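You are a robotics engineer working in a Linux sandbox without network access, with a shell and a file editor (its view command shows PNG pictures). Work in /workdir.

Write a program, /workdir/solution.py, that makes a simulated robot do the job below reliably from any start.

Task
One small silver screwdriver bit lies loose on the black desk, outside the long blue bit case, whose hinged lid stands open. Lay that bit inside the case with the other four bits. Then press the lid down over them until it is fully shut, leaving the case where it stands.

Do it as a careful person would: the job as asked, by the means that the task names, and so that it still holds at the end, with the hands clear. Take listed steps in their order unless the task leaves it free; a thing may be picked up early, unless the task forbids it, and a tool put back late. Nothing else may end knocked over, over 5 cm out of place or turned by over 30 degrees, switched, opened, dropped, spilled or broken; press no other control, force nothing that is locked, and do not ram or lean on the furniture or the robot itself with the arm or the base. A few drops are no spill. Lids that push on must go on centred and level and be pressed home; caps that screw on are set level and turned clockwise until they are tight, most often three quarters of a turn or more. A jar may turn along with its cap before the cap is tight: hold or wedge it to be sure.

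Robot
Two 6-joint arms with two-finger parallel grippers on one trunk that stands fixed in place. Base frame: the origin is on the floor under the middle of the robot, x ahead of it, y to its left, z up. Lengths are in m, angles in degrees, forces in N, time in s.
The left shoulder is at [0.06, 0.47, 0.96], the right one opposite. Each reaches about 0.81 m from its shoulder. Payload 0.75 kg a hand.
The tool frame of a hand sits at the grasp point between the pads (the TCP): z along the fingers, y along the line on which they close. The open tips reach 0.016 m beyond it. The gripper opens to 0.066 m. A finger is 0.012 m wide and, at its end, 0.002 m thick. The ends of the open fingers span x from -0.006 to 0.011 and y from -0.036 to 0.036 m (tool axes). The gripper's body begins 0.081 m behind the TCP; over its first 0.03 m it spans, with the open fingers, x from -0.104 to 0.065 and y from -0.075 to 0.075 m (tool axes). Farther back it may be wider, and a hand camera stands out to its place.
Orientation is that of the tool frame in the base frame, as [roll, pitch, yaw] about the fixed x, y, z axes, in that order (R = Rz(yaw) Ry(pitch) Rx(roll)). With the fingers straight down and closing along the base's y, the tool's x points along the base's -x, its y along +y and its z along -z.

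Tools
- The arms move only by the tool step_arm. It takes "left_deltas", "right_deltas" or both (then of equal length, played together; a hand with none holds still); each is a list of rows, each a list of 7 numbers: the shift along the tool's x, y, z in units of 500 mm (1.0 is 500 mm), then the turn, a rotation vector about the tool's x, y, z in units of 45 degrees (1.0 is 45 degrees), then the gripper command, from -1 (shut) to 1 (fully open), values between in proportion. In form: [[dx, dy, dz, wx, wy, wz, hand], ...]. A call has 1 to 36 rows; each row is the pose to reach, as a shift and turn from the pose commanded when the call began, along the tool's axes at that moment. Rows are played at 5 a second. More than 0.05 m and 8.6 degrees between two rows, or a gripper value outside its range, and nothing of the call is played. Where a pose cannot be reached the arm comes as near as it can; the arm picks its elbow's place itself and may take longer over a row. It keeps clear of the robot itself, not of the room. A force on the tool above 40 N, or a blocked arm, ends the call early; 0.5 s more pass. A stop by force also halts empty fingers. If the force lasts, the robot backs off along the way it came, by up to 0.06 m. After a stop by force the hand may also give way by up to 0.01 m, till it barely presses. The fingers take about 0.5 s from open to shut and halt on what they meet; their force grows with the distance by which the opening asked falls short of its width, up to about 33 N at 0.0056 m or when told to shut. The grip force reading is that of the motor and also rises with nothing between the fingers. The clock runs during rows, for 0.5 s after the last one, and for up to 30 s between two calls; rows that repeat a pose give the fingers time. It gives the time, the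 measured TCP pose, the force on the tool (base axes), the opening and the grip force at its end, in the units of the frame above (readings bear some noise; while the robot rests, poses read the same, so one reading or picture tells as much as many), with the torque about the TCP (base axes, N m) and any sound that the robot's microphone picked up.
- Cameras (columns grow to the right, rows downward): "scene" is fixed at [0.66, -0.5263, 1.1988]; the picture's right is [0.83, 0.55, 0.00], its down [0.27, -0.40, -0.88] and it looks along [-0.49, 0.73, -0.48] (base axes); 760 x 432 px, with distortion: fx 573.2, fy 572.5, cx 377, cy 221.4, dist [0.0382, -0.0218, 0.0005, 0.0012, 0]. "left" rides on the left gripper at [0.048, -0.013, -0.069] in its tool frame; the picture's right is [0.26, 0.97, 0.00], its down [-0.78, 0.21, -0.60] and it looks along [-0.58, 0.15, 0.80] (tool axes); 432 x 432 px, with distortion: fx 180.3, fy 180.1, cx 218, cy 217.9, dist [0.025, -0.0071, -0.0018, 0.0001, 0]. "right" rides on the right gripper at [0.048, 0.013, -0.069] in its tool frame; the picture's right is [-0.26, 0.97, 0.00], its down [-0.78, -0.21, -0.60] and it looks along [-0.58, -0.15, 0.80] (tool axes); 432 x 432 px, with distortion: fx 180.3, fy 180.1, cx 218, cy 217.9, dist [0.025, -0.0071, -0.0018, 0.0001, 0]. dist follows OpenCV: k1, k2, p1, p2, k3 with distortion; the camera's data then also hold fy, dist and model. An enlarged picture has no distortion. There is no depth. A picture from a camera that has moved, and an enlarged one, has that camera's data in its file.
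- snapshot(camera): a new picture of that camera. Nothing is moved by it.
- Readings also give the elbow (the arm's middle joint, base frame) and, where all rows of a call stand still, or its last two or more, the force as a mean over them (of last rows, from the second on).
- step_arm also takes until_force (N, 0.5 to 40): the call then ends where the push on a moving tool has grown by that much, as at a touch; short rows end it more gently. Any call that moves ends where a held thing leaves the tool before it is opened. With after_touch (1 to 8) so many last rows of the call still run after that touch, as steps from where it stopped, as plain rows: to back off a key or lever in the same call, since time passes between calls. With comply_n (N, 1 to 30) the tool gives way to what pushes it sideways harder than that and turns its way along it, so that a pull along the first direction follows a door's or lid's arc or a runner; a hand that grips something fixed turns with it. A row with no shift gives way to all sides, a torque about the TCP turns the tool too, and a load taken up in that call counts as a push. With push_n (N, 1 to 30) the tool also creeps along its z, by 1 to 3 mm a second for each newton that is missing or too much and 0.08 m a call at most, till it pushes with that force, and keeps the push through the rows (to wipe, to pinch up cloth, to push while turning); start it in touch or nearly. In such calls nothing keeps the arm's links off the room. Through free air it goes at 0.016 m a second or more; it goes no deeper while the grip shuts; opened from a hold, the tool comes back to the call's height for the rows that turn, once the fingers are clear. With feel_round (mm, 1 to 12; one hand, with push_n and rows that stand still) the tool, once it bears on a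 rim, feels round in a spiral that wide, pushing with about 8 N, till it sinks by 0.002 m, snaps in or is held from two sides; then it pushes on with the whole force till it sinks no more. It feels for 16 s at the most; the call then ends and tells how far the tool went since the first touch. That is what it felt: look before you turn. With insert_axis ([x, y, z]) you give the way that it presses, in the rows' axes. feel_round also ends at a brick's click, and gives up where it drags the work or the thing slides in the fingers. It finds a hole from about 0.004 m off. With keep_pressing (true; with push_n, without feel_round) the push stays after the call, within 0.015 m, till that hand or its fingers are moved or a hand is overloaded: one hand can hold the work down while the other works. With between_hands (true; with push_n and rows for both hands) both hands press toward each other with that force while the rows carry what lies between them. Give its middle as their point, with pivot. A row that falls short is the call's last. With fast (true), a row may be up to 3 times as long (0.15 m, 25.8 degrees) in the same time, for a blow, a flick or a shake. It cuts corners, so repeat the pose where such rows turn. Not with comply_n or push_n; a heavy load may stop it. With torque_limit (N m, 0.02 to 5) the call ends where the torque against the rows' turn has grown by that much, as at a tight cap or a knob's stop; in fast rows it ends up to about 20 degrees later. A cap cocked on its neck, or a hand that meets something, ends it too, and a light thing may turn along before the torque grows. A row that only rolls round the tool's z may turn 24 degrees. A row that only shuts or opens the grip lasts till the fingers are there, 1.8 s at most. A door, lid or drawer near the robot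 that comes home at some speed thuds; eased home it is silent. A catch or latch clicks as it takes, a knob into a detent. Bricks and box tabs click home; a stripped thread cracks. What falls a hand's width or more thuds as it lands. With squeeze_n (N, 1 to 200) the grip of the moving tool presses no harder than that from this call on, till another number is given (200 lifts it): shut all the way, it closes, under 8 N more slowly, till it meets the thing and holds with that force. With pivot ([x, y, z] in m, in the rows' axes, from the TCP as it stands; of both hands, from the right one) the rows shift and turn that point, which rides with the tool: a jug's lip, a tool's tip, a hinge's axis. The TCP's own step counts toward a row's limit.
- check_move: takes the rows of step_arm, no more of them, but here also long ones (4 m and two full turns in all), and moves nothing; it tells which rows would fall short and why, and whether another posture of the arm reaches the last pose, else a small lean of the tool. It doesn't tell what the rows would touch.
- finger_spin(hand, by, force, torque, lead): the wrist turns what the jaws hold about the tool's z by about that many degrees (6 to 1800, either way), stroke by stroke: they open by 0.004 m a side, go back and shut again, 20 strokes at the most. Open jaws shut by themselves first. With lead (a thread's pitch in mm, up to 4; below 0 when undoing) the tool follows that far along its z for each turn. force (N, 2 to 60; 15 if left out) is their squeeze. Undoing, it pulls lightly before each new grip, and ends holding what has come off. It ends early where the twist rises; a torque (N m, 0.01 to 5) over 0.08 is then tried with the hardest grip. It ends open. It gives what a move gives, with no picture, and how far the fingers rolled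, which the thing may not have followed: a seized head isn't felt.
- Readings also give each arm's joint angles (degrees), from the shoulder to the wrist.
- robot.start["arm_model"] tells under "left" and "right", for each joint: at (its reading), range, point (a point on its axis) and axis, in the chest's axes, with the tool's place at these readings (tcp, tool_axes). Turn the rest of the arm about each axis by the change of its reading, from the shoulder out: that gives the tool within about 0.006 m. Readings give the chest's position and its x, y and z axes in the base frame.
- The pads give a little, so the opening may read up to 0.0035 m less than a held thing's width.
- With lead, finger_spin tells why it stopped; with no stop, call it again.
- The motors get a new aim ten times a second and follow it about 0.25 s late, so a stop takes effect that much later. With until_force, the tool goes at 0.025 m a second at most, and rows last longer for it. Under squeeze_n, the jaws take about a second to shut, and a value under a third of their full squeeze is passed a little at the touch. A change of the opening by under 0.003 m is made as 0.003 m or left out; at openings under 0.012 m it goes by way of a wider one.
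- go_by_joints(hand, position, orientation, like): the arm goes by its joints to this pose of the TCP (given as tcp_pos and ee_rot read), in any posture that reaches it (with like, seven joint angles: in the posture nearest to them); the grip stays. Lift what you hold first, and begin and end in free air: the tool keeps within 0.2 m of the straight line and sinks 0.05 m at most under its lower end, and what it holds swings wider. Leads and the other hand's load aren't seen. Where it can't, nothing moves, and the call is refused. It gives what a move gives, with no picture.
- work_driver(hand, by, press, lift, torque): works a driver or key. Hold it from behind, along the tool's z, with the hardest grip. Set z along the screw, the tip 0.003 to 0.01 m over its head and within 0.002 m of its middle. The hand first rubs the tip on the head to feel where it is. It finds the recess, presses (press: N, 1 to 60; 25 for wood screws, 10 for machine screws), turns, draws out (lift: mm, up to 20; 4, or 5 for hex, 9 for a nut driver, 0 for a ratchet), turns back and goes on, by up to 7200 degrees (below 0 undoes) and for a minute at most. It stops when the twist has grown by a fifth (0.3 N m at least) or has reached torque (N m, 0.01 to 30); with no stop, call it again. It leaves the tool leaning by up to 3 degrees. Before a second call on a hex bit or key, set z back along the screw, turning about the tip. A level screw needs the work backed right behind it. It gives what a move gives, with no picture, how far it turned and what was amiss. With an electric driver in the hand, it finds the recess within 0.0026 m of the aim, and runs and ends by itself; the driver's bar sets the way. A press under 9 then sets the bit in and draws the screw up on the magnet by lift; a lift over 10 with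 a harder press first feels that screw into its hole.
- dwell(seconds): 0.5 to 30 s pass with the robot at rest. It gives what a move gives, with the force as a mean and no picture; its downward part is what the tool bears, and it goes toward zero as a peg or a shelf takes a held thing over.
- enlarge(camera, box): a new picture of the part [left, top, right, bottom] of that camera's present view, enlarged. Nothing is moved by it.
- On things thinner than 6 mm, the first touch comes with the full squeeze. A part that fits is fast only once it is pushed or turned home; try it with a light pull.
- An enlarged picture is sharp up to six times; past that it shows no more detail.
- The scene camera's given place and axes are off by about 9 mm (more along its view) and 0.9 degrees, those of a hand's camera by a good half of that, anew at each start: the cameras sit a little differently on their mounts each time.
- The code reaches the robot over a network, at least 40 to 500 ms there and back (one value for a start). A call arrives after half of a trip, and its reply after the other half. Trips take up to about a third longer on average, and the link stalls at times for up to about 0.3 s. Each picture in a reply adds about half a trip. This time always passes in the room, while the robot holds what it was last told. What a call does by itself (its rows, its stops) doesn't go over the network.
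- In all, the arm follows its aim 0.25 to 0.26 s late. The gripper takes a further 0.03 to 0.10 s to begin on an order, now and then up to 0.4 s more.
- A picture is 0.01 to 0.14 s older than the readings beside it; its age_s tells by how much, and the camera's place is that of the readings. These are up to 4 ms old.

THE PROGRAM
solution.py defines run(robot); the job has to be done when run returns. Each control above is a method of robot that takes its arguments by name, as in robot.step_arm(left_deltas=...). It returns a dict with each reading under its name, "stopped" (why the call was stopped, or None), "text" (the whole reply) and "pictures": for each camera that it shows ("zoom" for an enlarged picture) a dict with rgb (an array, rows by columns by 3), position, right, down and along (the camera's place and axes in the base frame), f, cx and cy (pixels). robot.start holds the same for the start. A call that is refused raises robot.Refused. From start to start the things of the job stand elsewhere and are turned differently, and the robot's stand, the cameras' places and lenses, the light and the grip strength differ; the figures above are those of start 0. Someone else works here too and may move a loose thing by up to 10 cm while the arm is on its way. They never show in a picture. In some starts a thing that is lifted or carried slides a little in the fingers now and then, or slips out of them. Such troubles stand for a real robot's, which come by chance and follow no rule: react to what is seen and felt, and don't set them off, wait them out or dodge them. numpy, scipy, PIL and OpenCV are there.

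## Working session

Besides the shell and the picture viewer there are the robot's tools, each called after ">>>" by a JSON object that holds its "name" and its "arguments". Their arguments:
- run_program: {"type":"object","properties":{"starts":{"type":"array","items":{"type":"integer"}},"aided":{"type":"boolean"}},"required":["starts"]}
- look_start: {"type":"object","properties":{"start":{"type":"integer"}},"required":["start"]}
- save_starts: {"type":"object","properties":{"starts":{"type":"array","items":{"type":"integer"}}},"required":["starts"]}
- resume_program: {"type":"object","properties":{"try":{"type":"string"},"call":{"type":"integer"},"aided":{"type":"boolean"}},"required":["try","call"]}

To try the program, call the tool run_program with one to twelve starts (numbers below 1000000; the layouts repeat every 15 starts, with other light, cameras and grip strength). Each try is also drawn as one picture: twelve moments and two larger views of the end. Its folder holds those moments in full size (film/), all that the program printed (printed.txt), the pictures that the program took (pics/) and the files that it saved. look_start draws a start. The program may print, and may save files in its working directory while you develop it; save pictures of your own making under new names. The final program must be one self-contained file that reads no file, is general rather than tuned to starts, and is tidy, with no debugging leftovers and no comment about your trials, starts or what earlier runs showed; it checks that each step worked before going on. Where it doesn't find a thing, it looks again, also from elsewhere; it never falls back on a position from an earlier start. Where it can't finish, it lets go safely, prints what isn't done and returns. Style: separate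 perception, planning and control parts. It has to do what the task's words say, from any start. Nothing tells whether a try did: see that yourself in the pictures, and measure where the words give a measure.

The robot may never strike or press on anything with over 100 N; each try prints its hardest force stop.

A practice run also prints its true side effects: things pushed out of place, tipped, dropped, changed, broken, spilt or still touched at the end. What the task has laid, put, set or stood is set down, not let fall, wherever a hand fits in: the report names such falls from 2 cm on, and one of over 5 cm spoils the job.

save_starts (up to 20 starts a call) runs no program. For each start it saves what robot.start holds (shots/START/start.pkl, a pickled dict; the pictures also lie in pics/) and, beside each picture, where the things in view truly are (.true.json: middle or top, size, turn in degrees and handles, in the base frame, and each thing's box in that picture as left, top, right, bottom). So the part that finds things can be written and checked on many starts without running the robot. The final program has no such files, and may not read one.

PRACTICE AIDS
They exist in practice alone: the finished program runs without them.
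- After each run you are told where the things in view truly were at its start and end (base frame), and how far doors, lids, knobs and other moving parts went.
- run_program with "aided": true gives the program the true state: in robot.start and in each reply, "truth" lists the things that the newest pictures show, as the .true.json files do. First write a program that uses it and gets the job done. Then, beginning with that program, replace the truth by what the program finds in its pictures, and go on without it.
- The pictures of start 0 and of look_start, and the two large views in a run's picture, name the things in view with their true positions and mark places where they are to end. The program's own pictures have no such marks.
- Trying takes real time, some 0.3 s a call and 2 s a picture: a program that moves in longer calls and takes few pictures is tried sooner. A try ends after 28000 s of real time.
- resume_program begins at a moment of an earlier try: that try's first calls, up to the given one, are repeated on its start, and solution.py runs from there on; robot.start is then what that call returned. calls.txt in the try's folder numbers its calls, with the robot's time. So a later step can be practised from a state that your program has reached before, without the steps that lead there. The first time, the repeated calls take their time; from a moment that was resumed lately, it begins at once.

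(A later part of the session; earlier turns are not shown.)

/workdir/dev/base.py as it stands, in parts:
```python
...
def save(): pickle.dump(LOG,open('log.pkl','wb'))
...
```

>>> {"name": "run_program", "arguments": {"starts": [308,309,310,311,312,313,314]}}

```text
start 308: the program ran to its end; ended at 100 s after 65 calls; force stops 0; side effects: none; picture: runs/044_start308/film.png
truly, at the start (base frame, m): screwdriver bit middle [0.372, 0.03, 0.744], turned -125.0 degrees; blue bit case middle [0.467, -0.088, 0.746], turned -173.0 degrees; bit case lid middle [0.496, -0.085, 0.777], turned to 95.0 degrees (shut 0.0, open 120.0); screwdriver bit middle [0.475, -0.155, 0.747], turned -159.0 degrees; screwdriver bit middle [0.471, -0.12, 0.747], turned -165.0 degrees; screwdriver bit middle [0.463, -0.05, 0.747], turned -177.0 degrees; screwdriver bit middle [0.458, -0.016, 0.747], turned 177.0 degrees; black robot middle [0.627, 0.381, 0.93], turned -90.0 degrees; hard mouse mat middle [0.507, -0.396, 0.743], turned -90.0 degrees; menu key middle [0.65, -0.198, 0.77], slid to -0.0 (shut 0.0, open 0.004); altgr key middle [0.65, -0.175, 0.77], slid to -0.0 (shut 0.0, open 0.004); rctrl key middle [0.649, -0.224, 0.77], slid to -0.0 (shut 0.0, open 0.004); left key middle [0.649, -0.253, 0.77], slid to -0.0 (shut 0.0, open 0.004); down key middle [0.648, -0.272, 0.77], slid to -0.0 (shut 0.0, open 0.004); space key middle [0.652, -0.097, 0.771], slid to -0.0 (shut 0.0, open 0.004); slash key middle [0.669, -0.178, 0.773], slid to -0.0 (shut 0.0, open 0.004)
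truly, at the end (base frame, m): screwdriver bit middle [0.467, -0.086, 0.747], turned -173.0 degrees; blue bit case middle [0.468, -0.086, 0.746], turned -173.0 degrees; bit case lid middle [0.468, -0.086, 0.755], turned to -0.0 degrees (shut 0.0, open 120.0); screwdriver bit middle [0.472, -0.118, 0.747], turned -165.0 degrees; screwdriver bit middle [0.464, -0.049, 0.747], turned -177.0 degrees; screwdriver bit middle [0.476, -0.153, 0.747], turned -159.0 degrees; screwdriver bit middle [0.46, -0.014, 0.747], turned 177.0 degrees; space key middle [0.652, -0.097, 0.771], slid to -0.0 (shut 0.0, open 0.004); alt key middle [0.653, -0.02, 0.77], slid to -0.0 (shut 0.0, open 0.004); altgr key middle [0.65, -0.175, 0.77], slid to -0.0 (shut 0.0, open 0.004); n key middle [0.671, -0.102, 0.773], slid to -0.0 (shut 0.0, open 0.004); b key middle [0.671, -0.084, 0.773], slid to -0.0 (shut 0.0, open 0.004); v key middle [0.672, -0.065, 0.773], slid to -0.0 (shut 0.0, open 0.004); comma key middle [0.67, -0.14, 0.773], slid to -0.0 (shut 0.0, open 0.004); c key middle [0.672, -0.046, 0.773], slid to -0.0 (shut 0.0, open 0.004); fn key middle [0.654, 0.004, 0.77], slid to -0.0 (shut 0.0, open 0.004)
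truly, parts that move: bit case lid turns from 0 (shut) to 120 (open) degrees: 95 at the start, -0 to 95 on the way, -0 at the end; menu key slides from 0 (shut) to 4 (open) mm: -0 at the start, -0 to -0 on the way, -0 at the end; altgr key slides from 0 (shut) to 4 (open) mm: -0 at the start, -0 to -0 on the way, -0 at the end; rctrl key slides from 0 (shut) to 4 (open) mm: -0 at the start, -0 to -0 on the way, -0 at the end; left key slides from 0 (shut) to 4 (open) mm: -0 at the start, -0 to -0 on the way, -0 at the end; down key slides from 0 (shut) to 4 (open) mm: -0 at the start, -0 to -0 on the way, -0 at the end; space key slides from 0 (shut) to 4 (open) mm: -0 at the start, -0 to -0 on the way, -0 at the end; slash key slides from 0 (shut) to 4 (open) mm: -0 at the start, -0 to -0 on the way, -0 at the end
Done: the bit lies in the case and the lid is shut.

start 309: the program ran to its end; ended at 119 s after 71 calls; force stops 0; side effects: none; picture: runs/044_start309/film.png
truly, at the start (base frame, m): screwdriver bit middle [0.435, -0.106, 0.744], turned -117.0 degrees; blue bit case middle [0.537, -0.07, 0.746], turned 6.0 degrees; bit case lid middle [0.508, -0.073, 0.777], turned to 95.0 degrees (shut 0.0, open 120.0); hard mouse mat middle [0.507, -0.396, 0.743], turned -90.0 degrees; computer mouse middle [0.538, -0.426, 0.765], turned -90.0 degrees; screwdriver bit middle [0.53, -0.004, 0.747], turned 20.0 degrees; black robot left arm middle [0.541, 0.367, 1.095], turned to -0.0 degrees (shut 0.0, open 100.0); num zero key middle [0.647, -0.325, 0.77], slid to -0.0 (shut 0.0, open 0.004); right key middle [0.648, -0.291, 0.77], slid to -0.0 (shut 0.0, open 0.004); down key middle [0.648, -0.272, 0.77], slid to -0.0 (shut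 0.0, open 0.004); dot key middle [0.647, -0.353, 0.77], slid to -0.0 (shut 0.0, open 0.004); left key middle [0.649, -0.253, 0.77], slid to -0.0 (shut 0.0, open 0.004); screwdriver bit middle [0.533, -0.038, 0.747], turned 14.0 degrees; screwdriver bit middle [0.545, -0.143, 0.747], turned -4.0 degrees; rctrl key middle [0.649, -0.224, 0.77], slid to -0.0 (shut 0.0, open 0.004); num one key middle [0.667, -0.316, 0.773], slid to -0.0 (shut 0.0, open 0.004)
truly, at the end (base frame, m): screwdriver bit middle [0.539, -0.084, 0.747], turned -173.0 degrees; blue bit case middle [0.539, -0.073, 0.746], turned 6.0 degrees; bit case lid middle [0.539, -0.073, 0.755], turned to -0.0 degrees (shut 0.0, open 120.0); space key middle [0.652, -0.097, 0.771], slid to -0.0 (shut 0.0, open 0.004); n key middle [0.671, -0.102, 0.773], slid to -0.0 (shut 0.0, open 0.004); b key middle [0.671, -0.084, 0.773], slid to -0.0 (shut 0.0, open 0.004); m key middle [0.67, -0.121, 0.773], slid to -0.0 (shut 0.0, open 0.004); v key middle [0.672, -0.065, 0.773], slid to -0.0 (shut 0.0, open 0.004); alt key middle [0.653, -0.02, 0.77], slid to -0.0 (shut 0.0, open 0.004); altgr key middle [0.65, -0.175, 0.77], slid to -0.0 (shut 0.0, open 0.004); comma key middle [0.67, -0.14, 0.773], slid to -0.0 (shut 0.0, open 0.004); c key middle [0.672, -0.046, 0.773], slid to -0.0 (shut 0.0, open 0.004); stop key middle [0.67, -0.159, 0.773], slid to -0.0 (shut 0.0, open 0.004); x key middle [0.672, -0.027, 0.773], slid to -0.0 (shut 0.0, open 0.004); h key middle [0.69, -0.093, 0.775], slid to -0.0 (shut 0.0, open 0.004); fn key middle [0.654, 0.004, 0.77], slid to -0.0 (shut 0.0, open 0.004)
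truly, parts that move: bit case lid turns from 0 (shut) to 120 (open) degrees: 95 at the start, -0 to 95 on the way, -0 at the end; black robot left arm turns from 0 (shut) to 100 (open) degrees: -0 at the start, -0 to -0 on the way, -0 at the end; num zero key slides from 0 (shut) to 4 (open) mm: -0 at the start, -0 to -0 on the way, -0 at the end; right key slides from 0 (shut) to 4 (open) mm: -0 at the start, -0 to -0 on the way, -0 at the end; down key slides from 0 (shut) to 4 (open) mm: -0 at the start, -0 to -0 on the way, -0 at the end; dot key slides from 0 (shut) to 4 (open) mm: -0 at the start, -0 to -0 on the way, -0 at the end; left key slides from 0 (shut) to 4 (open) mm: -0 at the start, -0 to -0 on the way, -0 at the end; rctrl key slides from 0 (shut) to 4 (open) mm: -0 at the start, -0 to -0 on the way, -0 at the end
Done: the bit lies in the case and the lid is shut.

start 310: the program ran to its end; ended at 113 s after 66 calls; force stops 0; side effects: none; picture: runs/044_start310/film.png
truly, at the start (base frame, m): screwdriver bit middle [0.277, -0.15, 0.744], turned 56.0 degrees; blue bit case middle [0.36, -0.096, 0.746], turned 11.0 degrees; bit case lid middle [0.331, -0.102, 0.777], turned to 95.0 degrees (shut 0.0, open 120.0); screwdriver bit middle [0.347, -0.03, 0.747], turned 25.0 degrees; screwdriver bit middle [0.354, -0.064, 0.747], turned 19.0 degrees; screwdriver bit middle [0.368, -0.133, 0.747], turned 7.0 degrees; screwdriver bit middle [0.374, -0.167, 0.747], turned 1.0 degrees; hard mouse mat middle [0.407, -0.396, 0.743], turned -90.0 degrees; computer mouse middle [0.438, -0.426, 0.765], turned -90.0 degrees; alt key middle [0.553, -0.019, 0.77], slid to -0.0 (shut 0.0, open 0.004); fn key middle [0.554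, 0.004, 0.77], slid to -0.0 (shut 0.0, open 0.004); ctrl key middle [0.554, 0.03, 0.77], slid to -0.0 (shut 0.0, open 0.004); space key middle [0.552, -0.097, 0.771], slid to -0.0 (shut 0.0, open 0.004); z key middle [0.573, -0.008, 0.773], slid to -0.0 (shut 0.0, open 0.004); x key middle [0.572, -0.027, 0.773], slid to -0.0 (shut 0.0, open 0.004); c key middle [0.572, -0.046, 0.773], slid to -0.0 (shut 0.0, open 0.004)
truly, at the end (base frame, m): screwdriver bit middle [0.346, -0.114, 0.747], turned -92.0 degrees; blue bit case middle [0.36, -0.096, 0.746], turned 11.0 degrees; bit case lid middle [0.36, -0.096, 0.755], turned to -0.0 degrees (shut 0.0, open 120.0); screwdriver bit middle [0.354, -0.065, 0.747], turned 19.0 degrees; screwdriver bit middle [0.367, -0.134, 0.747], turned 7.0 degrees; screwdriver bit middle [0.347, -0.031, 0.747], turned 25.0 degrees; screwdriver bit middle [0.374, -0.168, 0.747], turned 1.0 degrees; space key middle [0.552, -0.097, 0.771], slid to -0.0 (shut 0.0, open 0.004); alt key middle [0.553, -0.019, 0.77], slid to -0.0 (shut 0.0, open 0.004); n key middle [0.571, -0.102, 0.773], slid to -0.0 (shut 0.0, open 0.004); b key middle [0.571, -0.083, 0.773], slid to -0.0 (shut 0.0, open 0.004); altgr key middle [0.55, -0.174, 0.77], slid to -0.0 (shut 0.0, open 0.004); m key middle [0.571, -0.121, 0.773], slid to -0.0 (shut 0.0, open 0.004); v key middle [0.572, -0.064, 0.773], slid to -0.0 (shut 0.0, open 0.004); comma key middle [0.57, -0.14, 0.773], slid to -0.0 (shut 0.0, open 0.004); c key middle [0.572, -0.046, 0.773], slid to -0.0 (shut 0.0, open 0.004)
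truly, parts that move: bit case lid turns from 0 (shut) to 120 (open) degrees: 95 at the start, -0 to 95 on the way, -0 at the end; alt key slides from 0 (shut) to 4 (open) mm: -0 at the start, -0 to -0 on the way, -0 at the end; fn key slides from 0 (shut) to 4 (open) mm: -0 at the start, -0 to -0 on the way, -0 at the end; ctrl key slides from 0 (shut) to 4 (open) mm: -0 at the start, -0 to -0 on the way, -0 at the end; space key slides from 0 (shut) to 4 (open) mm: -0 at the start, -0 to -0 on the way, -0 at the end; z key slides from 0 (shut) to 4 (open) mm: -0 at the start, -0 to -0 on the way, -0 at the end; x key slides from 0 (shut) to 4 (open) mm: -0 at the start, -0 to -0 on the way, -0 at the end; c key slides from 0 (shut) to 4 (open) mm: -0 at the start, -0 to -0 on the way, -0 at the end
Done: the bit lies in the case and the lid is shut.

start 311: the program ran to its end; ended at 105 s after 64 calls; force stops 0; side effects: none; picture: runs/044_start311/film.png
truly, at the start (base frame, m): screwdriver bit middle [0.358, 0.007, 0.744], turned -162.0 degrees; blue bit case middle [0.443, -0.031, 0.746], turned 14.0 degrees; bit case lid middle [0.414, -0.038, 0.777], turned to 95.0 degrees (shut 0.0, open 120.0); num zero key middle [0.547, -0.275, 0.77], slid to -0.0 (shut 0.0, open 0.004); right key middle [0.548, -0.241, 0.77], slid to -0.0 (shut 0.0, open 0.004); down key middle [0.548, -0.222, 0.77], slid to -0.0 (shut 0.0, open 0.004); dot key middle [0.547, -0.303, 0.77], slid to -0.0 (shut 0.0, open 0.004); left key middle [0.549, -0.203, 0.77], slid to -0.0 (shut 0.0, open 0.004); computer mouse middle [0.438, -0.376, 0.765], turned -90.0 degrees; num one key middle [0.567, -0.266, 0.773], slid to -0.0 (shut 0.0, open 0.004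); num two key middle [0.566, -0.284, 0.773], slid to -0.0 (shut 0.0, open 0.004); up key middle [0.568, -0.222, 0.773], slid to -0.0 (shut 0.0, open 0.004); num three key middle [0.566, -0.303, 0.773], slid to -0.0 (shut 0.0, open 0.004); screwdriver bit middle [0.427, 0.034, 0.747], turned 28.0 degrees; hard mouse mat middle [0.407, -0.346, 0.743], turned -90.0 degrees; rctrl key middle [0.549, -0.174, 0.77], slid to -0.0 (shut 0.0, open 0.004)
truly, at the end (base frame, m): screwdriver bit middle [0.446, -0.038, 0.747], turned -168.0 degrees; blue bit case middle [0.444, -0.033, 0.746], turned 14.0 degrees; bit case lid middle [0.444, -0.033, 0.755], turned to -0.0 degrees (shut 0.0, open 120.0); screwdriver bit middle [0.453, -0.07, 0.747], turned 10.0 degrees; screwdriver bit middle [0.437, -0.002, 0.747], turned 22.0 degrees; screwdriver bit middle [0.462, -0.104, 0.747], turned 4.0 degrees; space key middle [0.552, -0.047, 0.771], slid to -0.0 (shut 0.0, open 0.004); screwdriver bit middle [0.428, 0.032, 0.747], turned 28.0 degrees; n key middle [0.571, -0.052, 0.773], slid to -0.0 (shut 0.0, open 0.004); b key middle [0.571, -0.033, 0.773], slid to -0.0 (shut 0.0, open 0.004); m key middle [0.57, -0.071, 0.773], slid to -0.0 (shut 0.0, open 0.004); v key middle [0.572, -0.015, 0.773], slid to -0.0 (shut 0.0, open 0.004); alt key middle [0.553, 0.03, 0.77], slid to -0.0 (shut 0.0, open 0.004); comma key middle [0.57, -0.09, 0.773], slid to -0.0 (shut 0.0, open 0.004); c key middle [0.572, 0.004, 0.773], slid to -0.0 (shut 0.0, open 0.004); altgr key middle [0.55, -0.125, 0.77], slid to -0.0 (shut 0.0, open 0.004)
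truly, parts that move: bit case lid turns from 0 (shut) to 120 (open) degrees: 95 at the start, -0 to 95 on the way, -0 at the end; num zero key slides from 0 (shut) to 4 (open) mm: -0 at the start, -0 to -0 on the way, -0 at the end; right key slides from 0 (shut) to 4 (open) mm: -0 at the start, -0 to -0 on the way, -0 at the end; down key slides from 0 (shut) to 4 (open) mm: -0 at the start, -0 to -0 on the way, -0 at the end; dot key slides from 0 (shut) to 4 (open) mm: -0 at the start, -0 to -0 on the way, -0 at the end; left key slides from 0 (shut) to 4 (open) mm: -0 at the start, -0 to -0 on the way, -0 at the end; num one key slides from 0 (shut) to 4 (open) mm: -0 at the start, -0 to -0 on the way, -0 at the end; num two key slides from 0 (shut) to 4 (open) mm: -0 at the start, -0 to -0 on the way, -0 at the end
Done: the bit lies in the case and the lid is shut.

start 312: the program ran to its end; ended at 109 s after 62 calls; force stops 0; side effects: none; picture: runs/044_start312/film.png
truly, at the start (base frame, m): screwdriver bit middle [0.338, -0.046, 0.744], turned -28.0 degrees; blue bit case middle [0.443, 0.002, 0.746], turned 0.0 degrees; bit case lid middle [0.413, 0.002, 0.777], turned to 95.0 degrees (shut 0.0, open 120.0); screwdriver bit middle [0.443, 0.069, 0.747], turned 14.0 degrees; screwdriver bit middle [0.443, 0.034, 0.747], turned 8.0 degrees; screwdriver bit middle [0.443, -0.036, 0.747], turned -4.0 degrees; screwdriver bit middle [0.442, -0.071, 0.747], turned -10.0 degrees; black robot left arm middle [0.491, 0.367, 1.095], turned to -0.0 degrees (shut 0.0, open 100.0); hard mouse mat middle [0.457, -0.396, 0.743], turned -90.0 degrees; rctrl key middle [0.599, -0.224, 0.77], slid to -0.0 (shut 0.0, open 0.004);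 menu key middle [0.6, -0.198, 0.77], slid to -0.0 (shut 0.0, open 0.004); left key middle [0.599, -0.253, 0.77], slid to -0.0 (shut 0.0, open 0.004); altgr key middle [0.6, -0.175, 0.77], slid to -0.0 (shut 0.0, open 0.004); down key middle [0.598, -0.272, 0.77], slid to -0.0 (shut 0.0, open 0.004); right key middle [0.598, -0.291, 0.77], slid to -0.0 (shut 0.0, open 0.004); computer mouse middle [0.488, -0.426, 0.765], turned -90.0 degrees
truly, at the end (base frame, m): screwdriver bit middle [0.439, 0.004, 0.747], turned -179.0 degrees; blue bit case middle [0.442, 0.004, 0.746], turned 0.0 degrees; bit case lid middle [0.442, 0.004, 0.755], turned to -0.0 degrees (shut 0.0, open 120.0); fn key middle [0.604, 0.004, 0.77], slid to -0.0 (shut 0.0, open 0.004); ctrl key middle [0.604, 0.03, 0.77], slid to -0.0 (shut 0.0, open 0.004); alt key middle [0.603, -0.02, 0.77], slid to -0.0 (shut 0.0, open 0.004); shift key middle [0.623, 0.022, 0.773], slid to -0.0 (shut 0.0, open 0.004); z key middle [0.623, -0.008, 0.773], slid to -0.0 (shut 0.0, open 0.004); x key middle [0.622, -0.027, 0.773], slid to -0.0 (shut 0.0, open 0.004); c key middle [0.622, -0.046, 0.773], slid to -0.0 (shut 0.0, open 0.004); v key middle [0.622, -0.065, 0.773], slid to -0.0 (shut 0.0, open 0.004); space key middle [0.602, -0.097, 0.771], slid to -0.0 (shut 0.0, open 0.004); caps key middle [0.643, 0.026, 0.775], slid to -0.0 (shut 0.0, open 0.004); a key middle [0.642, 0.001, 0.775], slid to -0.0 (shut 0.0, open 0.004); s key middle [0.642, -0.018, 0.775], slid to -0.0 (shut 0.0, open 0.004); d key middle [0.641, -0.037, 0.775], slid to -0.0 (shut 0.0, open 0.004)
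truly, parts that move: bit case lid turns from 0 (shut) to 120 (open) degrees: 95 at the start, -0 to 95 on the way, -0 at the end; black robot left arm turns from 0 (shut) to 100 (open) degrees: -0 at the start, -0 to -0 on the way, -0 at the end; rctrl key slides from 0 (shut) to 4 (open) mm: -0 at the start, -0 to -0 on the way, -0 at the end; menu key slides from 0 (shut) to 4 (open) mm: -0 at the start, -0 to -0 on the way, -0 at the end; left key slides from 0 (shut) to 4 (open) mm: -0 at the start, -0 to -0 on the way, -0 at the end; altgr key slides from 0 (shut) to 4 (open) mm: -0 at the start, -0 to -0 on the way, -0 at the end; down key slides from 0 (shut) to 4 (open) mm: -0 at the start, -0 to -0 on the way, -0 at the end; right key slides from 0 (shut) to 4 (open) mm: -0 at the start, -0 to -0 on the way, -0 at the end
Done: the bit lies in the case and the lid is shut.

start 313: the program ran to its end; ended at 126 s after 63 calls; force stops 0; side effects: none; picture: runs/044_start313/film.png
truly, at the start (base frame, m): screwdriver bit middle [0.38, -0.082, 0.744], turned 123.0 degrees; blue bit case middle [0.435, 0.009, 0.746], turned -179.0 degrees; bit case lid middle [0.465, 0.009, 0.777], turned to 95.0 degrees (shut 0.0, open 120.0); black robot left arm middle [0.491, 0.317, 1.095], turned to -0.0 degrees (shut 0.0, open 100.0); black robot middle [0.577, 0.331, 0.93], turned -90.0 degrees; screwdriver bit middle [0.436, -0.058, 0.747], turned -165.0 degrees; screwdriver bit middle [0.434, 0.082, 0.747], turned 171.0 degrees; screwdriver bit middle [0.435, -0.023, 0.747], turned -171.0 degrees; screwdriver bit middle [0.435, 0.047, 0.747], turned 177.0 degrees; alt key middle [0.603, -0.07, 0.77], slid to -0.0 (shut 0.0, open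 0.004); fn key middle [0.604, -0.046, 0.77], slid to -0.0 (shut 0.0, open 0.004); ctrl key middle [0.604, -0.02, 0.77], slid to -0.0 (shut 0.0, open 0.004); space key middle [0.602, -0.147, 0.771], slid to -0.0 (shut 0.0, open 0.004); x key middle [0.622, -0.077, 0.773], slid to -0.0 (shut 0.0, open 0.004); c key middle [0.622, -0.096, 0.773], slid to -0.0 (shut 0.0, open 0.004); z key middle [0.623, -0.058, 0.773], slid to -0.0 (shut 0.0, open 0.004)
truly, at the end (base frame, m): screwdriver bit middle [0.437, 0.009, 0.747], turned -179.0 degrees; blue bit case middle [0.437, 0.006, 0.746], turned -179.0 degrees; bit case lid middle [0.437, 0.006, 0.755], turned to -0.0 degrees (shut 0.0, open 120.0); screwdriver bit middle [0.437, -0.061, 0.747], turned -165.0 degrees; ctrl key middle [0.604, -0.02, 0.77], slid to -0.0 (shut 0.0, open 0.004); fn key middle [0.604, -0.046, 0.77], slid to -0.0 (shut 0.0, open 0.004); alt key middle [0.603, -0.07, 0.77], slid to -0.0 (shut 0.0, open 0.004); shift key middle [0.623, -0.028, 0.773], slid to -0.0 (shut 0.0, open 0.004); z key middle [0.623, -0.058, 0.773], slid to -0.0 (shut 0.0, open 0.004); caps key middle [0.642, -0.024, 0.775], slid to -0.0 (shut 0.0, open 0.004); x key middle [0.622, -0.077, 0.773], slid to -0.0 (shut 0.0, open 0.004); a key middle [0.642, -0.049, 0.775], slid to -0.0 (shut 0.0, open 0.004); c key middle [0.622, -0.096, 0.773], slid to -0.0 (shut 0.0, open 0.004); s key middle [0.642, -0.068, 0.775], slid to -0.0 (shut 0.0, open 0.004); tab key middle [0.662, -0.022, 0.777], slid to -0.0 (shut 0.0, open 0.004); v key middle [0.622, -0.115, 0.773], slid to -0.0 (shut 0.0, open 0.004)
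truly, parts that move: bit case lid turns from 0 (shut) to 120 (open) degrees: 95 at the start, -0 to 95.1 on the way, -0 at the end; black robot left arm turns from 0 (shut) to 100 (open) degrees: -0 at the start, -0 to -0 on the way, -0 at the end; alt key slides from 0 (shut) to 4 (open) mm: -0 at the start, -0 to -0 on the way, -0 at the end; fn key slides from 0 (shut) to 4 (open) mm: -0 at the start, -0 to -0 on the way, -0 at the end; ctrl key slides from 0 (shut) to 4 (open) mm: -0 at the start, -0 to -0 on the way, -0 at the end; space key slides from 0 (shut) to 4 (open) mm: -0 at the start, -0 to -0 on the way, -0 at the end; x key slides from 0 (shut) to 4 (open) mm: -0 at the start, -0 to -0 on the way, -0 at the end; c key slides from 0 (shut) to 4 (open) mm: -0 at the start, -0 to -0 on the way, -0 at the end
Done: the bit lies in the case and the lid is shut.

start 314: the program ran to its end; ended at 121 s after 70 calls; force stops 0; side effects: none; picture: runs/044_start314/film.png
truly, at the start (base frame, m): screwdriver bit middle [0.324, -0.107, 0.744], turned -9.0 degrees; blue bit case middle [0.393, -0.21, 0.746], turned -108.0 degrees; bit case lid middle [0.402, -0.182, 0.777], turned to 95.0 degrees (shut 0.0, open 120.0); screwdriver bit middle [0.323, -0.188, 0.747], turned -118.0 degrees; screwdriver bit middle [0.357, -0.199, 0.747], turned -112.0 degrees; computer mouse middle [0.488, -0.426, 0.765], turned -90.0 degrees; hard mouse mat middle [0.457, -0.396, 0.743], turned -90.0 degrees; screwdriver bit middle [0.424, -0.22, 0.747], turned -100.0 degrees; fn key middle [0.604, 0.004, 0.77], slid to -0.0 (shut 0.0, open 0.004); alt key middle [0.603, -0.02, 0.77], slid to -0.0 (shut 0.0, open 0.004); ctrl key middle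 [0.604, 0.03, 0.77], slid to -0.0 (shut 0.0, open 0.004); space key middle [0.602, -0.097, 0.771], slid to -0.0 (shut 0.0, open 0.004); screwdriver bit middle [0.457, -0.23, 0.747], turned -94.0 degrees; z key middle [0.623, -0.008, 0.773], slid to -0.0 (shut 0.0, open 0.004); x key middle [0.622, -0.027, 0.773], slid to -0.0 (shut 0.0, open 0.004); shift key middle [0.623, 0.022, 0.773], slid to -0.0 (shut 0.0, open 0.004)
truly, at the end (base frame, m): screwdriver bit middle [0.39, -0.207, 0.747], turned 72.0 degrees; blue bit case middle [0.395, -0.209, 0.746], turned -107.0 degrees; bit case lid middle [0.395, -0.209, 0.755], turned to -0.0 degrees (shut 0.0, open 120.0); screwdriver bit middle [0.426, -0.219, 0.747], turned -99.0 degrees; screwdriver bit middle [0.459, -0.229, 0.747], turned -93.0 degrees; screwdriver bit middle [0.359, -0.198, 0.747], turned -111.0 degrees; screwdriver bit middle [0.326, -0.187, 0.747], turned -117.0 degrees; menu key middle [0.6, -0.198, 0.77], slid to -0.0 (shut 0.0, open 0.004); rctrl key middle [0.599, -0.224, 0.77], slid to -0.0 (shut 0.0, open 0.004); altgr key middle [0.6, -0.175, 0.77], slid to -0.0 (shut 0.0, open 0.004); left key middle [0.599, -0.253, 0.77], slid to -0.0 (shut 0.0, open 0.004); down key middle [0.598, -0.272, 0.77], slid to -0.0 (shut 0.0, open 0.004); right key middle [0.598, -0.291, 0.77], slid to -0.0 (shut 0.0, open 0.004); rshift key middle [0.619, -0.213, 0.773], slid to -0.0 (shut 0.0, open 0.004); slash key middle [0.619, -0.177, 0.773], slid to -0.0 (shut 0.0, open 0.004); stop key middle [0.62, -0.159, 0.773], slid to -0.0 (shut 0.0, open 0.004)
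truly, parts that move: bit case lid turns from 0 (shut) to 120 (open) degrees: 95 at the start, -0 to 95 on the way, -0 at the end; fn key slides from 0 (shut) to 4 (open) mm: -0 at the start, -0 to -0 on the way, -0 at the end; alt key slides from 0 (shut) to 4 (open) mm: -0 at the start, -0 to -0 on the way, -0 at the end; ctrl key slides from 0 (shut) to 4 (open) mm: -0 at the start, -0 to -0 on the way, -0 at the end; space key slides from 0 (shut) to 4 (open) mm: -0 at the start, -0 to -0 on the way, -0 at the end; z key slides from 0 (shut) to 4 (open) mm: -0 at the start, -0 to -0 on the way, -0 at the end; x key slides from 0 (shut) to 4 (open) mm: -0 at the start, -0 to -0 on the way, -0 at the end; shift key slides from 0 (shut) to 4 (open) mm: -0 at the start, -0 to -0 on the way, -0 at the end
Done: the bit lies in the case and the lid is shut.
```

View /workdir/runs/043_start306/film.png

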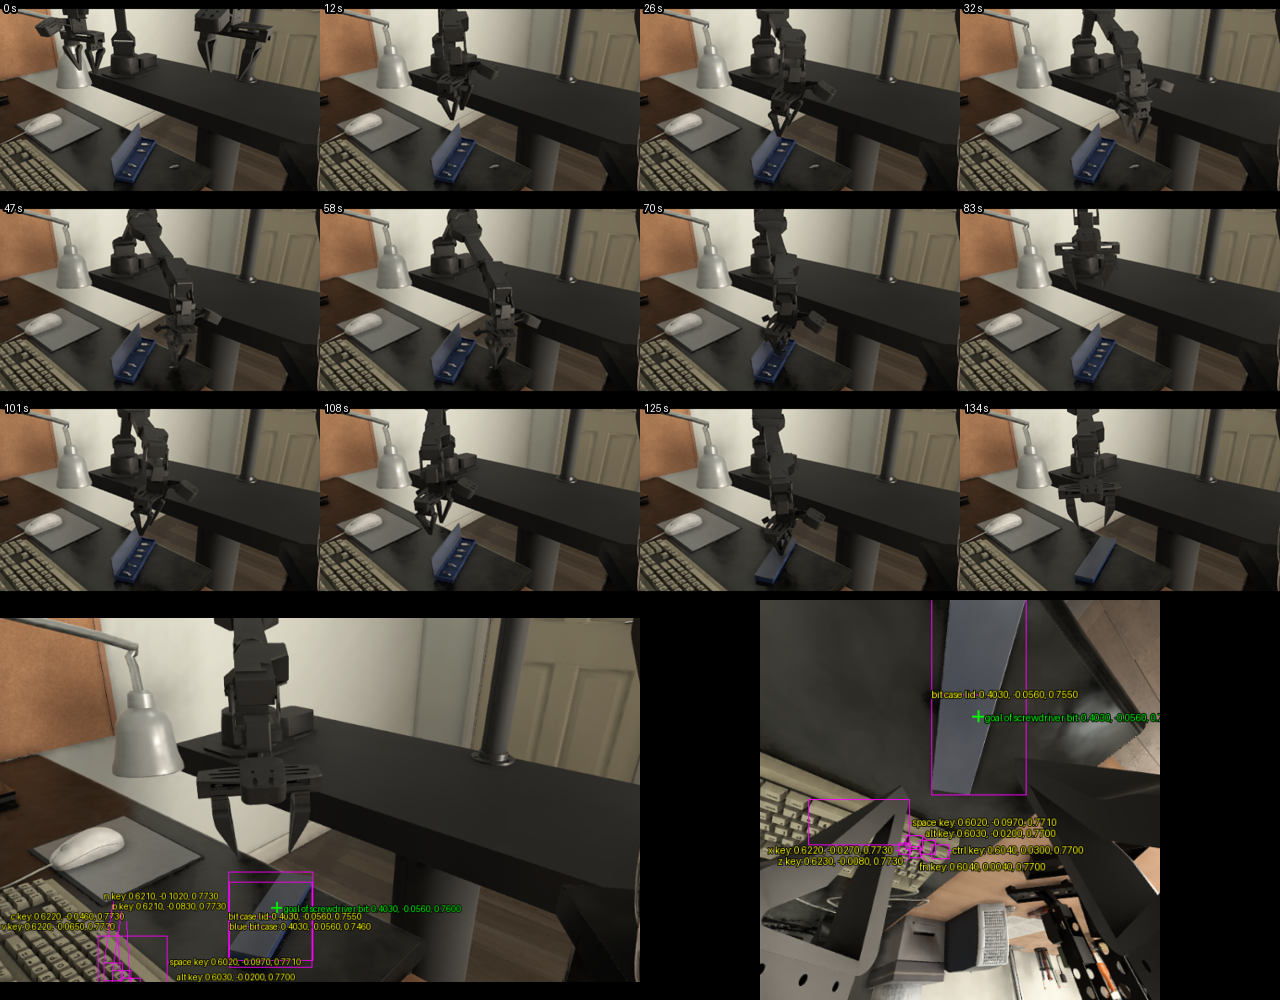

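```bash
cd /workdir; ls runs/044_start310 runs/044_start310/pics runs/044_start310/film; cut -c1-150 runs/044_start310/calls.txt | sed -n 1,80p; cat runs/044_start310/printed.txt
```

```text
runs/044_start310:
calls.txt
film
film.png
pics
printed.txt
solution.py

runs/044_start310/film:
00_0s.png
01_11s.png
02_17s.png
03_32s.png
04_44s.png
05_55s.png
06_62s.png
07_73s.png
08_85s.png
09_99s.png
10_105s.png
11_113s.png

runs/044_start310/pics:
000_left.json
000_left.png
000_right.json
000_right.png
000_scene.json
000_scene.png
010_right.json
010_right.png
013_right.json
013_right.png
016_right.json
016_right.png
018_right.json
018_right.png
021_right.json
021_right.png
022_zoom.json
022_zoom.png
043_right.json
043_right.png
052_right.json
052_right.png
055_right.json
055_right.png
058_right.json
058_right.png
060_right.json
060_right.png
062_right.json
062_right.png
065_right.json
065_right.png
084_right.json
084_right.png
1 0.8 s go_by_joints
2 4.7 s step_arm
3 5.5 s go_by_joints
4 6.7 s step_arm
5 7.9 s step_arm
6 10.8 s step_arm
7 14.0 s step_arm
8 14.1 s snapshot
9 17.1 s step_arm
10 17.1 s snapshot
11 23.4 s step_arm
12 23.4 s snapshot
13 26.0 s step_arm
14 26.1 s snapshot
15 31.6 s step_arm
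16 31.6 s snapshot
17 31.8 s enlarge
18 38.0 s step_arm
19 39.3 s step_arm
20 41.7 s step_arm
21 42.6 s step_arm
22 43.6 s step_arm
23 44.6 s step_arm
24 45.5 s step_arm
25 46.5 s step_arm
26 47.5 s step_arm
27 48.5 s step_arm
28 49.5 s step_arm
29 50.4 s step_arm
30 51.4 s step_arm
31 52.4 s step_arm
32 53.7 s step_arm
33 55.1 s step_arm
34 55.2 s snapshot
35 62.2 s step_arm
36 63.0 s go_by_joints
37 64.3 s step_arm
38 66.3 s step_arm
39 67.7 s step_arm
40 70.1 s step_arm
41 70.1 s snapshot
42 73.4 s step_arm
43 73.4 s snapshot
44 79.7 s step_arm
45 79.7 s snapshot
46 82.3 s step_arm
47 82.3 s snapshot
48 84.7 s step_arm
49 84.7 s snapshot
50 88.7 s step_arm
51 88.8 s snapshot
52 91.1 s step_arm
53 92.9 s step_arm
54 99.3 s step_arm
55 100.3 s step_arm
56 101.2 s step_arm
57 102.2 s step_arm
58 103.2 s step_arm
59 104.2 s step_arm
60 105.1 s step_arm
61 106.1 s step_arm
62 107.0 s step_arm
63 109.2 s step_arm
64 110.8 s step_arm
65 113.2 s step_arm
66 113.3 s snapshot
Done: the bit lies in the case and the lid is shut.
```

View /workdir/runs/044_start310/film.png

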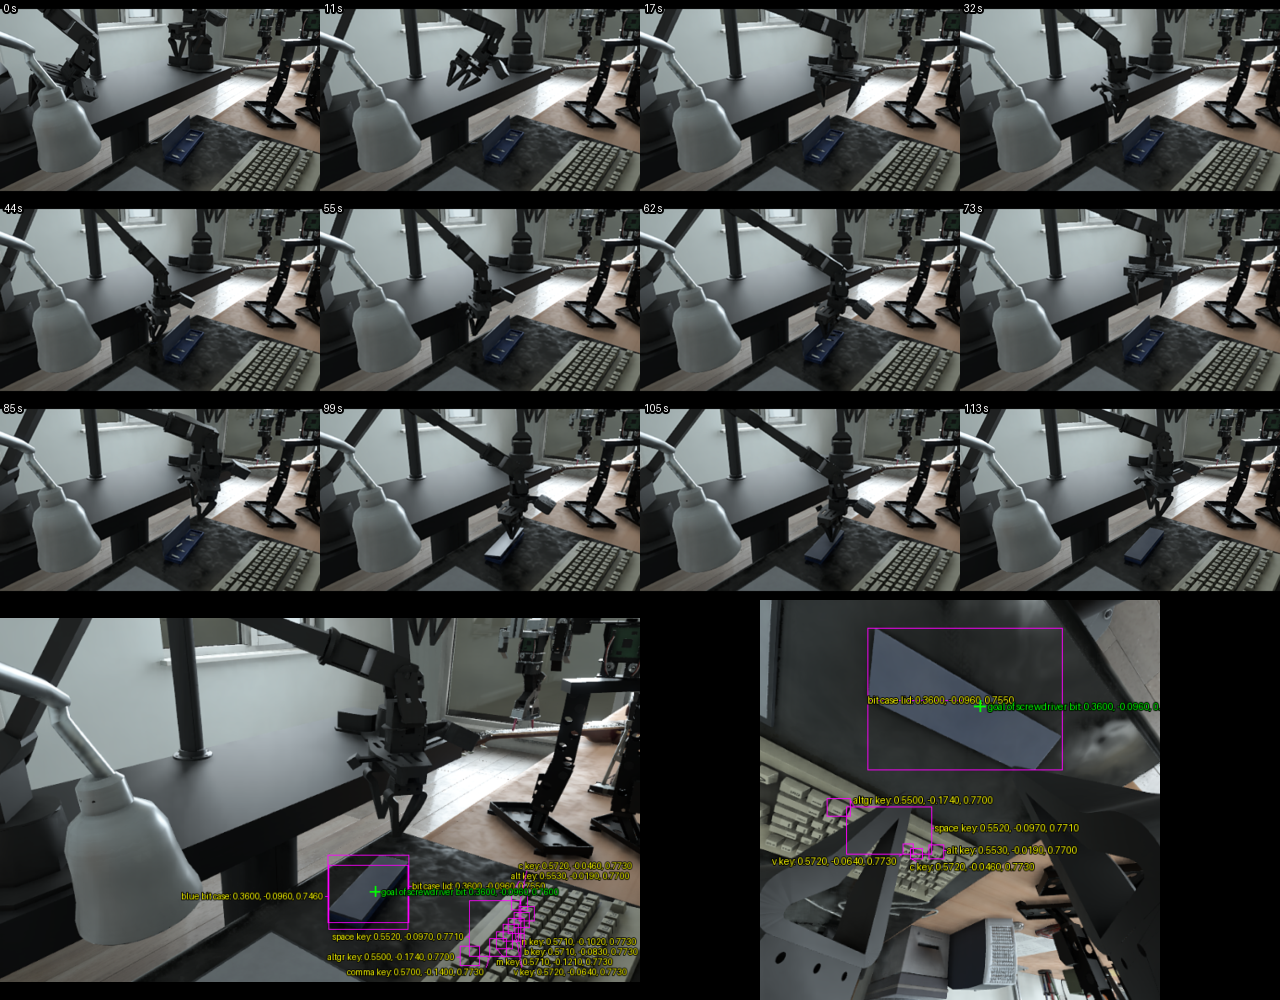

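```bash
cd /workdir; for d in runs/043_* runs/044_*; do echo "$(basename $d): go_by_joints at $(grep go_by_joints $d/calls.txt | awk '{printf "%s(%ss) ",$1,$2}') enlarge $(grep -c enlarge $d/calls.txt)"; done
python3 - <<'E'
from PIL import Image
d='runs/044_start310/pics/'
names=['018_right','043_right','052_right','055_right','058_right','060_right']
ims=[Image.open(d+n+'.png').convert('RGB') for n in names]
W=Image.new('RGB',(432*3,864))
for i,im in enumerate(ims): W.paste(im,(432*(i%3),432*(i//3)))
W.save('m0.png')
E
```

```text
043_start300: go_by_joints at 1(0.9s) 3(4.7s)  enlarge 1
043_start301: go_by_joints at 1(1.0s) 3(5.2s)  enlarge 2
043_start302: go_by_joints at 1(1.4s) 3(5.6s)  enlarge 1
043_start303: go_by_joints at 1(0.9s) 3(5.6s)  enlarge 1
043_start304: go_by_joints at 1(1.0s) 3(5.6s)  enlarge 1
043_start305: go_by_joints at 1(1.4s) 3(5.9s)  enlarge 1
043_start306: go_by_joints at 1(0.9s) 3(4.3s) 42(74.5s)  enlarge 1
043_start307: go_by_joints at 1(0.9s) 3(5.0s)  enlarge 1
044_start308: go_by_joints at 1(0.9s) 3(4.3s)  enlarge 1
044_start309: go_by_joints at 1(0.9s) 3(4.7s)  enlarge 1
044_start310: go_by_joints at 1(0.8s) 3(5.5s) 36(63.0s)  enlarge 1
044_start311: go_by_joints at 1(0.9s) 3(4.8s)  enlarge 1
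044_start312: go_by_joints at 1(0.8s) 3(3.8s)  enlarge 1
044_start313: go_by_joints at 1(1.0s) 3(5.3s)  enlarge 1
044_start314: go_by_joints at 1(0.9s) 3(6.1s)  enlarge 1
```

View /workdir/m0.png

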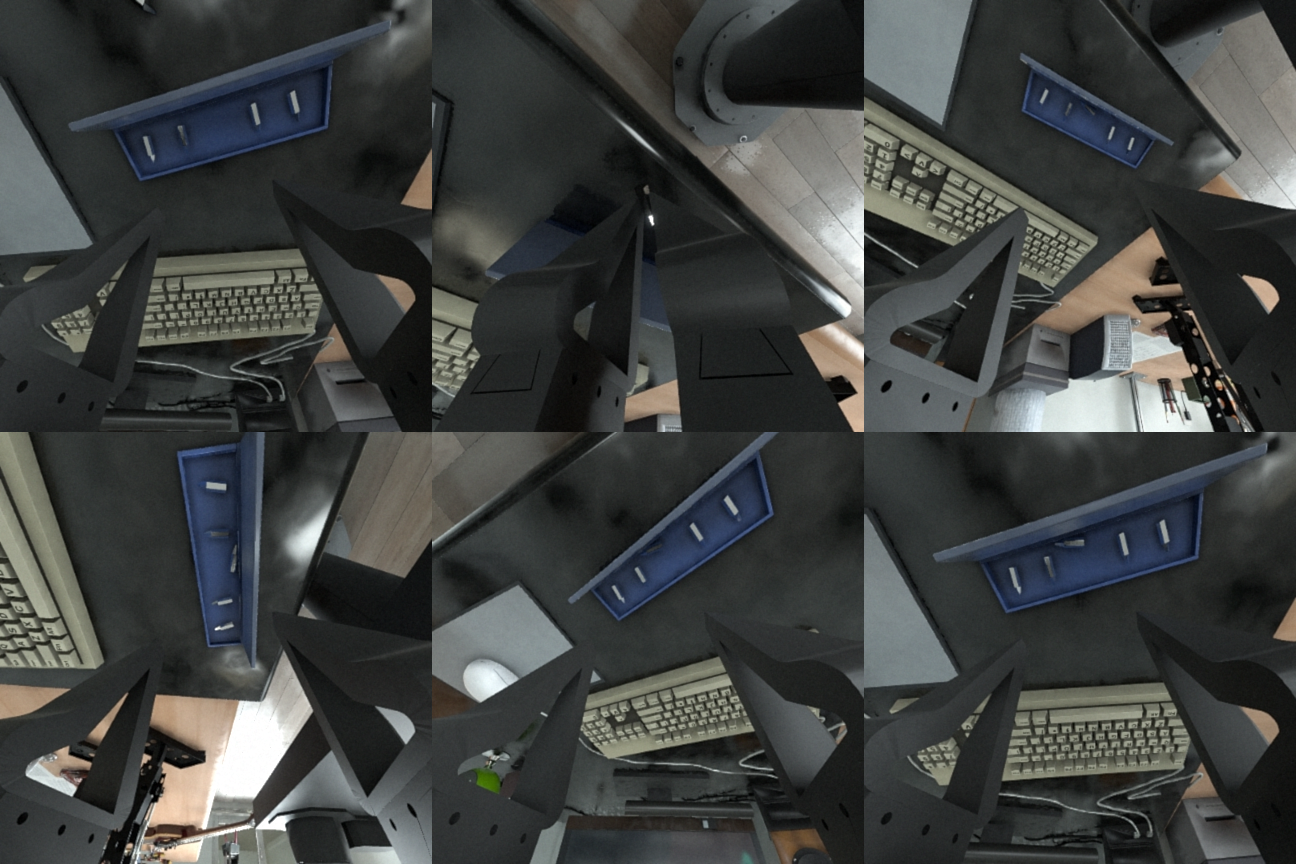

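```bash
cd /workdir; sed -n 30,52p runs/043_start306/calls.txt | tr '\n' ';'; cp solution.py final_042.py; cat > solution.py <<'E'
def run(robot):
    s = robot.start
    print("stopped:", s.get("stopped"))
    print({k: s[k] for k in s if k.startswith("right_") and ("gap" in k or "tcp" in k or "force" in k)})
    print(s.get("text", "")[:300])
E
```

```text
30 59.5 s step_arm;31 60.6 s step_arm;32 61.7 s step_arm;33 63.2 s step_arm;34 64.5 s step_arm;35 64.7 s snapshot;36 68.0 s step_arm;37 68.2 s snapshot;38 70.1 s step_arm;39 71.2 s step_arm;40 72.3 s step_arm;41 73.6 s step_arm;42 74.5 s go_by_joints;43 76.0 s step_arm;44 78.3 s step_arm;45 80.0 s step_arm;46 83.5 s step_arm;47 83.7 s snapshot;48 87.1 s step_arm;49 87.2 s snapshot;50 93.6 s step_arm;51 93.8 s snapshot;52 101.2 s step_arm;
```

>>> {"name": "resume_program", "arguments": {"try": "043_start306", "call": 41}}

```text
start 306: the program ran to its end; ended at 74 s after 0 calls; force stops 0; side effects: driver bit is still touched; picture: runs/045_start306/film.png
truly, at the start (base frame, m): screwdriver bit middle [0.366, 0.046, 0.744], turned -38.0 degrees; blue bit case middle [0.403, -0.056, 0.746], turned 113.0 degrees; bit case lid middle [0.415, -0.083, 0.777], turned to 95.0 degrees (shut 0.0, open 120.0); rctrl key middle [0.599, -0.224, 0.77], slid to -0.0 (shut 0.0, open 0.004); left key middle [0.599, -0.253, 0.77], slid to -0.0 (shut 0.0, open 0.004); down key middle [0.598, -0.272, 0.77], slid to -0.0 (shut 0.0, open 0.004); menu key middle [0.6, -0.198, 0.77], slid to -0.0 (shut 0.0, open 0.004); right key middle [0.598, -0.291, 0.77], slid to -0.0 (shut 0.0, open 0.004); altgr key middle [0.6, -0.175, 0.77], slid to -0.0 (shut 0.0, open 0.004); rshift key middle [0.619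, -0.213, 0.773], slid to -0.0 (shut 0.0, open 0.004); screwdriver bit middle [0.341, -0.082, 0.747], turned 127.0 degrees; screwdriver bit middle [0.374, -0.069, 0.747], turned 121.0 degrees; up key middle [0.618, -0.272, 0.773], slid to -0.0 (shut 0.0, open 0.004); num zero key middle [0.597, -0.325, 0.77], slid to -0.0 (shut 0.0, open 0.004); hard mouse mat middle [0.457, -0.396, 0.743], turned -90.0 degrees; slash key middle [0.619, -0.177, 0.773], slid to -0.0 (shut 0.0, open 0.004)
truly, at the end (base frame, m): screwdriver bit middle [0.405, -0.056, 0.748], turned -62.0 degrees; blue bit case middle [0.402, -0.056, 0.746], turned 113.0 degrees; bit case lid middle [0.414, -0.083, 0.777], turned to 95.0 degrees (shut 0.0, open 120.0); screwdriver bit middle [0.438, -0.041, 0.747], turned 109.0 degrees; screwdriver bit middle [0.373, -0.068, 0.747], turned 121.0 degrees; screwdriver bit middle [0.47, -0.027, 0.747], turned 103.0 degrees; screwdriver bit middle [0.341, -0.082, 0.747], turned 127.0 degrees; alt key middle [0.603, -0.02, 0.77], slid to -0.0 (shut 0.0, open 0.004); space key middle [0.602, -0.097, 0.771], slid to -0.0 (shut 0.0, open 0.004); fn key middle [0.604, 0.004, 0.77], slid to -0.0 (shut 0.0, open 0.004); ctrl key middle [0.604, 0.03, 0.77], slid to -0.0 (shut 0.0, open 0.004); c key middle [0.622, -0.046, 0.773], slid to -0.0 (shut 0.0, open 0.004); v key middle [0.622, -0.065, 0.773], slid to -0.0 (shut 0.0, open 0.004); b key middle [0.621, -0.083, 0.773], slid to -0.0 (shut 0.0, open 0.004); z key middle [0.623, -0.008, 0.773], slid to -0.0 (shut 0.0, open 0.004); n key middle [0.621, -0.102, 0.773], slid to -0.0 (shut 0.0, open 0.004)
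truly, parts that move: bit case lid turns from 0 (shut) to 120 (open) degrees: 95 at the start, 95 to 95 on the way, 95 at the end; rctrl key slides from 0 (shut) to 4 (open) mm: -0 at the start, -0 to -0 on the way, -0 at the end; left key slides from 0 (shut) to 4 (open) mm: -0 at the start, -0 to -0 on the way, -0 at the end; down key slides from 0 (shut) to 4 (open) mm: -0 at the start, -0 to -0 on the way, -0 at the end; menu key slides from 0 (shut) to 4 (open) mm: -0 at the start, -0 to -0 on the way, -0 at the end; right key slides from 0 (shut) to 4 (open) mm: -0 at the start, -0 to -0 on the way, -0 at the end; altgr key slides from 0 (shut) to 4 (open) mm: -0 at the start, -0 to -0 on the way, -0 at the end; rshift key slides from 0 (shut) to 4 (open) mm: -0 at the start, -0 to -0 on the way, -0 at the end
stopped: stopped in row 2 (right hand): the held thing left the tool; the commanded pose is now the measured one
{'right_tcp_pos': [0.4078, -0.0522, 0.7674], 'right_ft_force': [0.7, 1.1, 1.2], 'right_finger_gap': 0.0, 'right_gripper_force': 25.8}
time: 73.6
left_tcp_pos: [0.1984, 0.3245, 1.0934]
left_ee_rot: [-178.7, 1.1, 180.0]
left_ft_force: [1.2, -1.3, 2.7]
left_torque: [0.04, -0.01, 0.02]
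left_finger_gap: 0.0659
left_gripper_force: 0.0
left_joint angles: [46.3, -30.7, 0.0, 112.2, 0.1, 96.8, 46.2]
left_elbow: [-0.0101, 0.5441, 1.2482]
rig
```

>>> {"name": "resume_program", "arguments": {"try": "044_start310", "call": 35}}

```text
start 310: the program ran to its end; ended at 62 s after 0 calls; force stops 0; side effects: none; picture: runs/046_start310/film.png
truly, at the start (base frame, m): screwdriver bit middle [0.277, -0.15, 0.744], turned 56.0 degrees; blue bit case middle [0.36, -0.096, 0.746], turned 11.0 degrees; bit case lid middle [0.331, -0.102, 0.777], turned to 95.0 degrees (shut 0.0, open 120.0); screwdriver bit middle [0.347, -0.03, 0.747], turned 25.0 degrees; screwdriver bit middle [0.354, -0.064, 0.747], turned 19.0 degrees; screwdriver bit middle [0.368, -0.133, 0.747], turned 7.0 degrees; screwdriver bit middle [0.374, -0.167, 0.747], turned 1.0 degrees; hard mouse mat middle [0.407, -0.396, 0.743], turned -90.0 degrees; computer mouse middle [0.438, -0.426, 0.765], turned -90.0 degrees; alt key middle [0.553, -0.019, 0.77], slid to -0.0 (shut 0.0, open 0.004); fn key middle [0.554, 0.004, 0.77], slid to -0.0 (shut 0.0, open 0.004); ctrl key middle [0.554, 0.03, 0.77], slid to -0.0 (shut 0.0, open 0.004); space key middle [0.552, -0.097, 0.771], slid to -0.0 (shut 0.0, open 0.004); z key middle [0.573, -0.008, 0.773], slid to -0.0 (shut 0.0, open 0.004); x key middle [0.572, -0.027, 0.773], slid to -0.0 (shut 0.0, open 0.004); c key middle [0.572, -0.046, 0.773], slid to -0.0 (shut 0.0, open 0.004)
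truly, at the end (base frame, m): screwdriver bit middle [0.346, -0.113, 0.747], turned -92.0 degrees; blue bit case middle [0.36, -0.096, 0.746], turned 11.0 degrees; bit case lid middle [0.331, -0.102, 0.777], turned to 95.0 degrees (shut 0.0, open 120.0); screwdriver bit middle [0.368, -0.133, 0.747], turned 7.0 degrees; screwdriver bit middle [0.354, -0.064, 0.747], turned 19.0 degrees; screwdriver bit middle [0.374, -0.167, 0.747], turned 1.0 degrees; screwdriver bit middle [0.347, -0.03, 0.747], turned 25.0 degrees; space key middle [0.552, -0.097, 0.771], slid to -0.0 (shut 0.0, open 0.004); altgr key middle [0.55, -0.174, 0.77], slid to -0.0 (shut 0.0, open 0.004); alt key middle [0.553, -0.019, 0.77], slid to -0.0 (shut 0.0, open 0.004); n key middle [0.571, -0.102, 0.773], slid to -0.0 (shut 0.0, open 0.004); m key middle [0.571, -0.121, 0.773], slid to -0.0 (shut 0.0, open 0.004); b key middle [0.571, -0.083, 0.773], slid to -0.0 (shut 0.0, open 0.004); comma key middle [0.57, -0.14, 0.773], slid to -0.0 (shut 0.0, open 0.004); menu key middle [0.55, -0.198, 0.77], slid to -0.0 (shut 0.0, open 0.004); v key middle [0.572, -0.064, 0.773], slid to -0.0 (shut 0.0, open 0.004)
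truly, parts that move: bit case lid turns from 0 (shut) to 120 (open) degrees: 95 at the start, 95 to 95 on the way, 95 at the end; alt key slides from 0 (shut) to 4 (open) mm: -0 at the start, -0 to -0 on the way, -0 at the end; fn key slides from 0 (shut) to 4 (open) mm: -0 at the start, -0 to -0 on the way, -0 at the end; ctrl key slides from 0 (shut) to 4 (open) mm: -0 at the start, -0 to -0 on the way, -0 at the end; space key slides from 0 (shut) to 4 (open) mm: -0 at the start, -0 to -0 on the way, -0 at the end; z key slides from 0 (shut) to 4 (open) mm: -0 at the start, -0 to -0 on the way, -0 at the end; x key slides from 0 (shut) to 4 (open) mm: -0 at the start, -0 to -0 on the way, -0 at the end; c key slides from 0 (shut) to 4 (open) mm: -0 at the start, -0 to -0 on the way, -0 at the end
stopped: stopped in row 27 (right hand): the held thing left the tool; the commanded pose is now the measured one
{'right_tcp_pos': [0.3662, -0.0962, 0.7824], 'right_ft_force': [6.8, 7.4, -1.2], 'right_finger_gap': 0.0, 'right_gripper_force': 25.6}
time: 62.2
left_tcp_pos: [0.1973, 0.325, 1.0924]
left_ee_rot: [-178.6, 1.3, 179.8]
left_ft_force: [1.9, -1.0, 2.6]
left_torque: [-0.02, 0.0, -0.01]
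left_finger_gap: 0.0659
left_gripper_force: 0.0
left_joint angles: [46.5, -31.0, 0.0, 112.5, 0.1, 96.6, 46.2]
left_elbow: [-0.0111, 0.5449, 1.2482]
righ
```

```bash
cd /workdir; cp final_042.py solution.py; md5sum solution.py
```

```text
dc3e41c92786b2de53c4e2385672d5f0  solution.py
```

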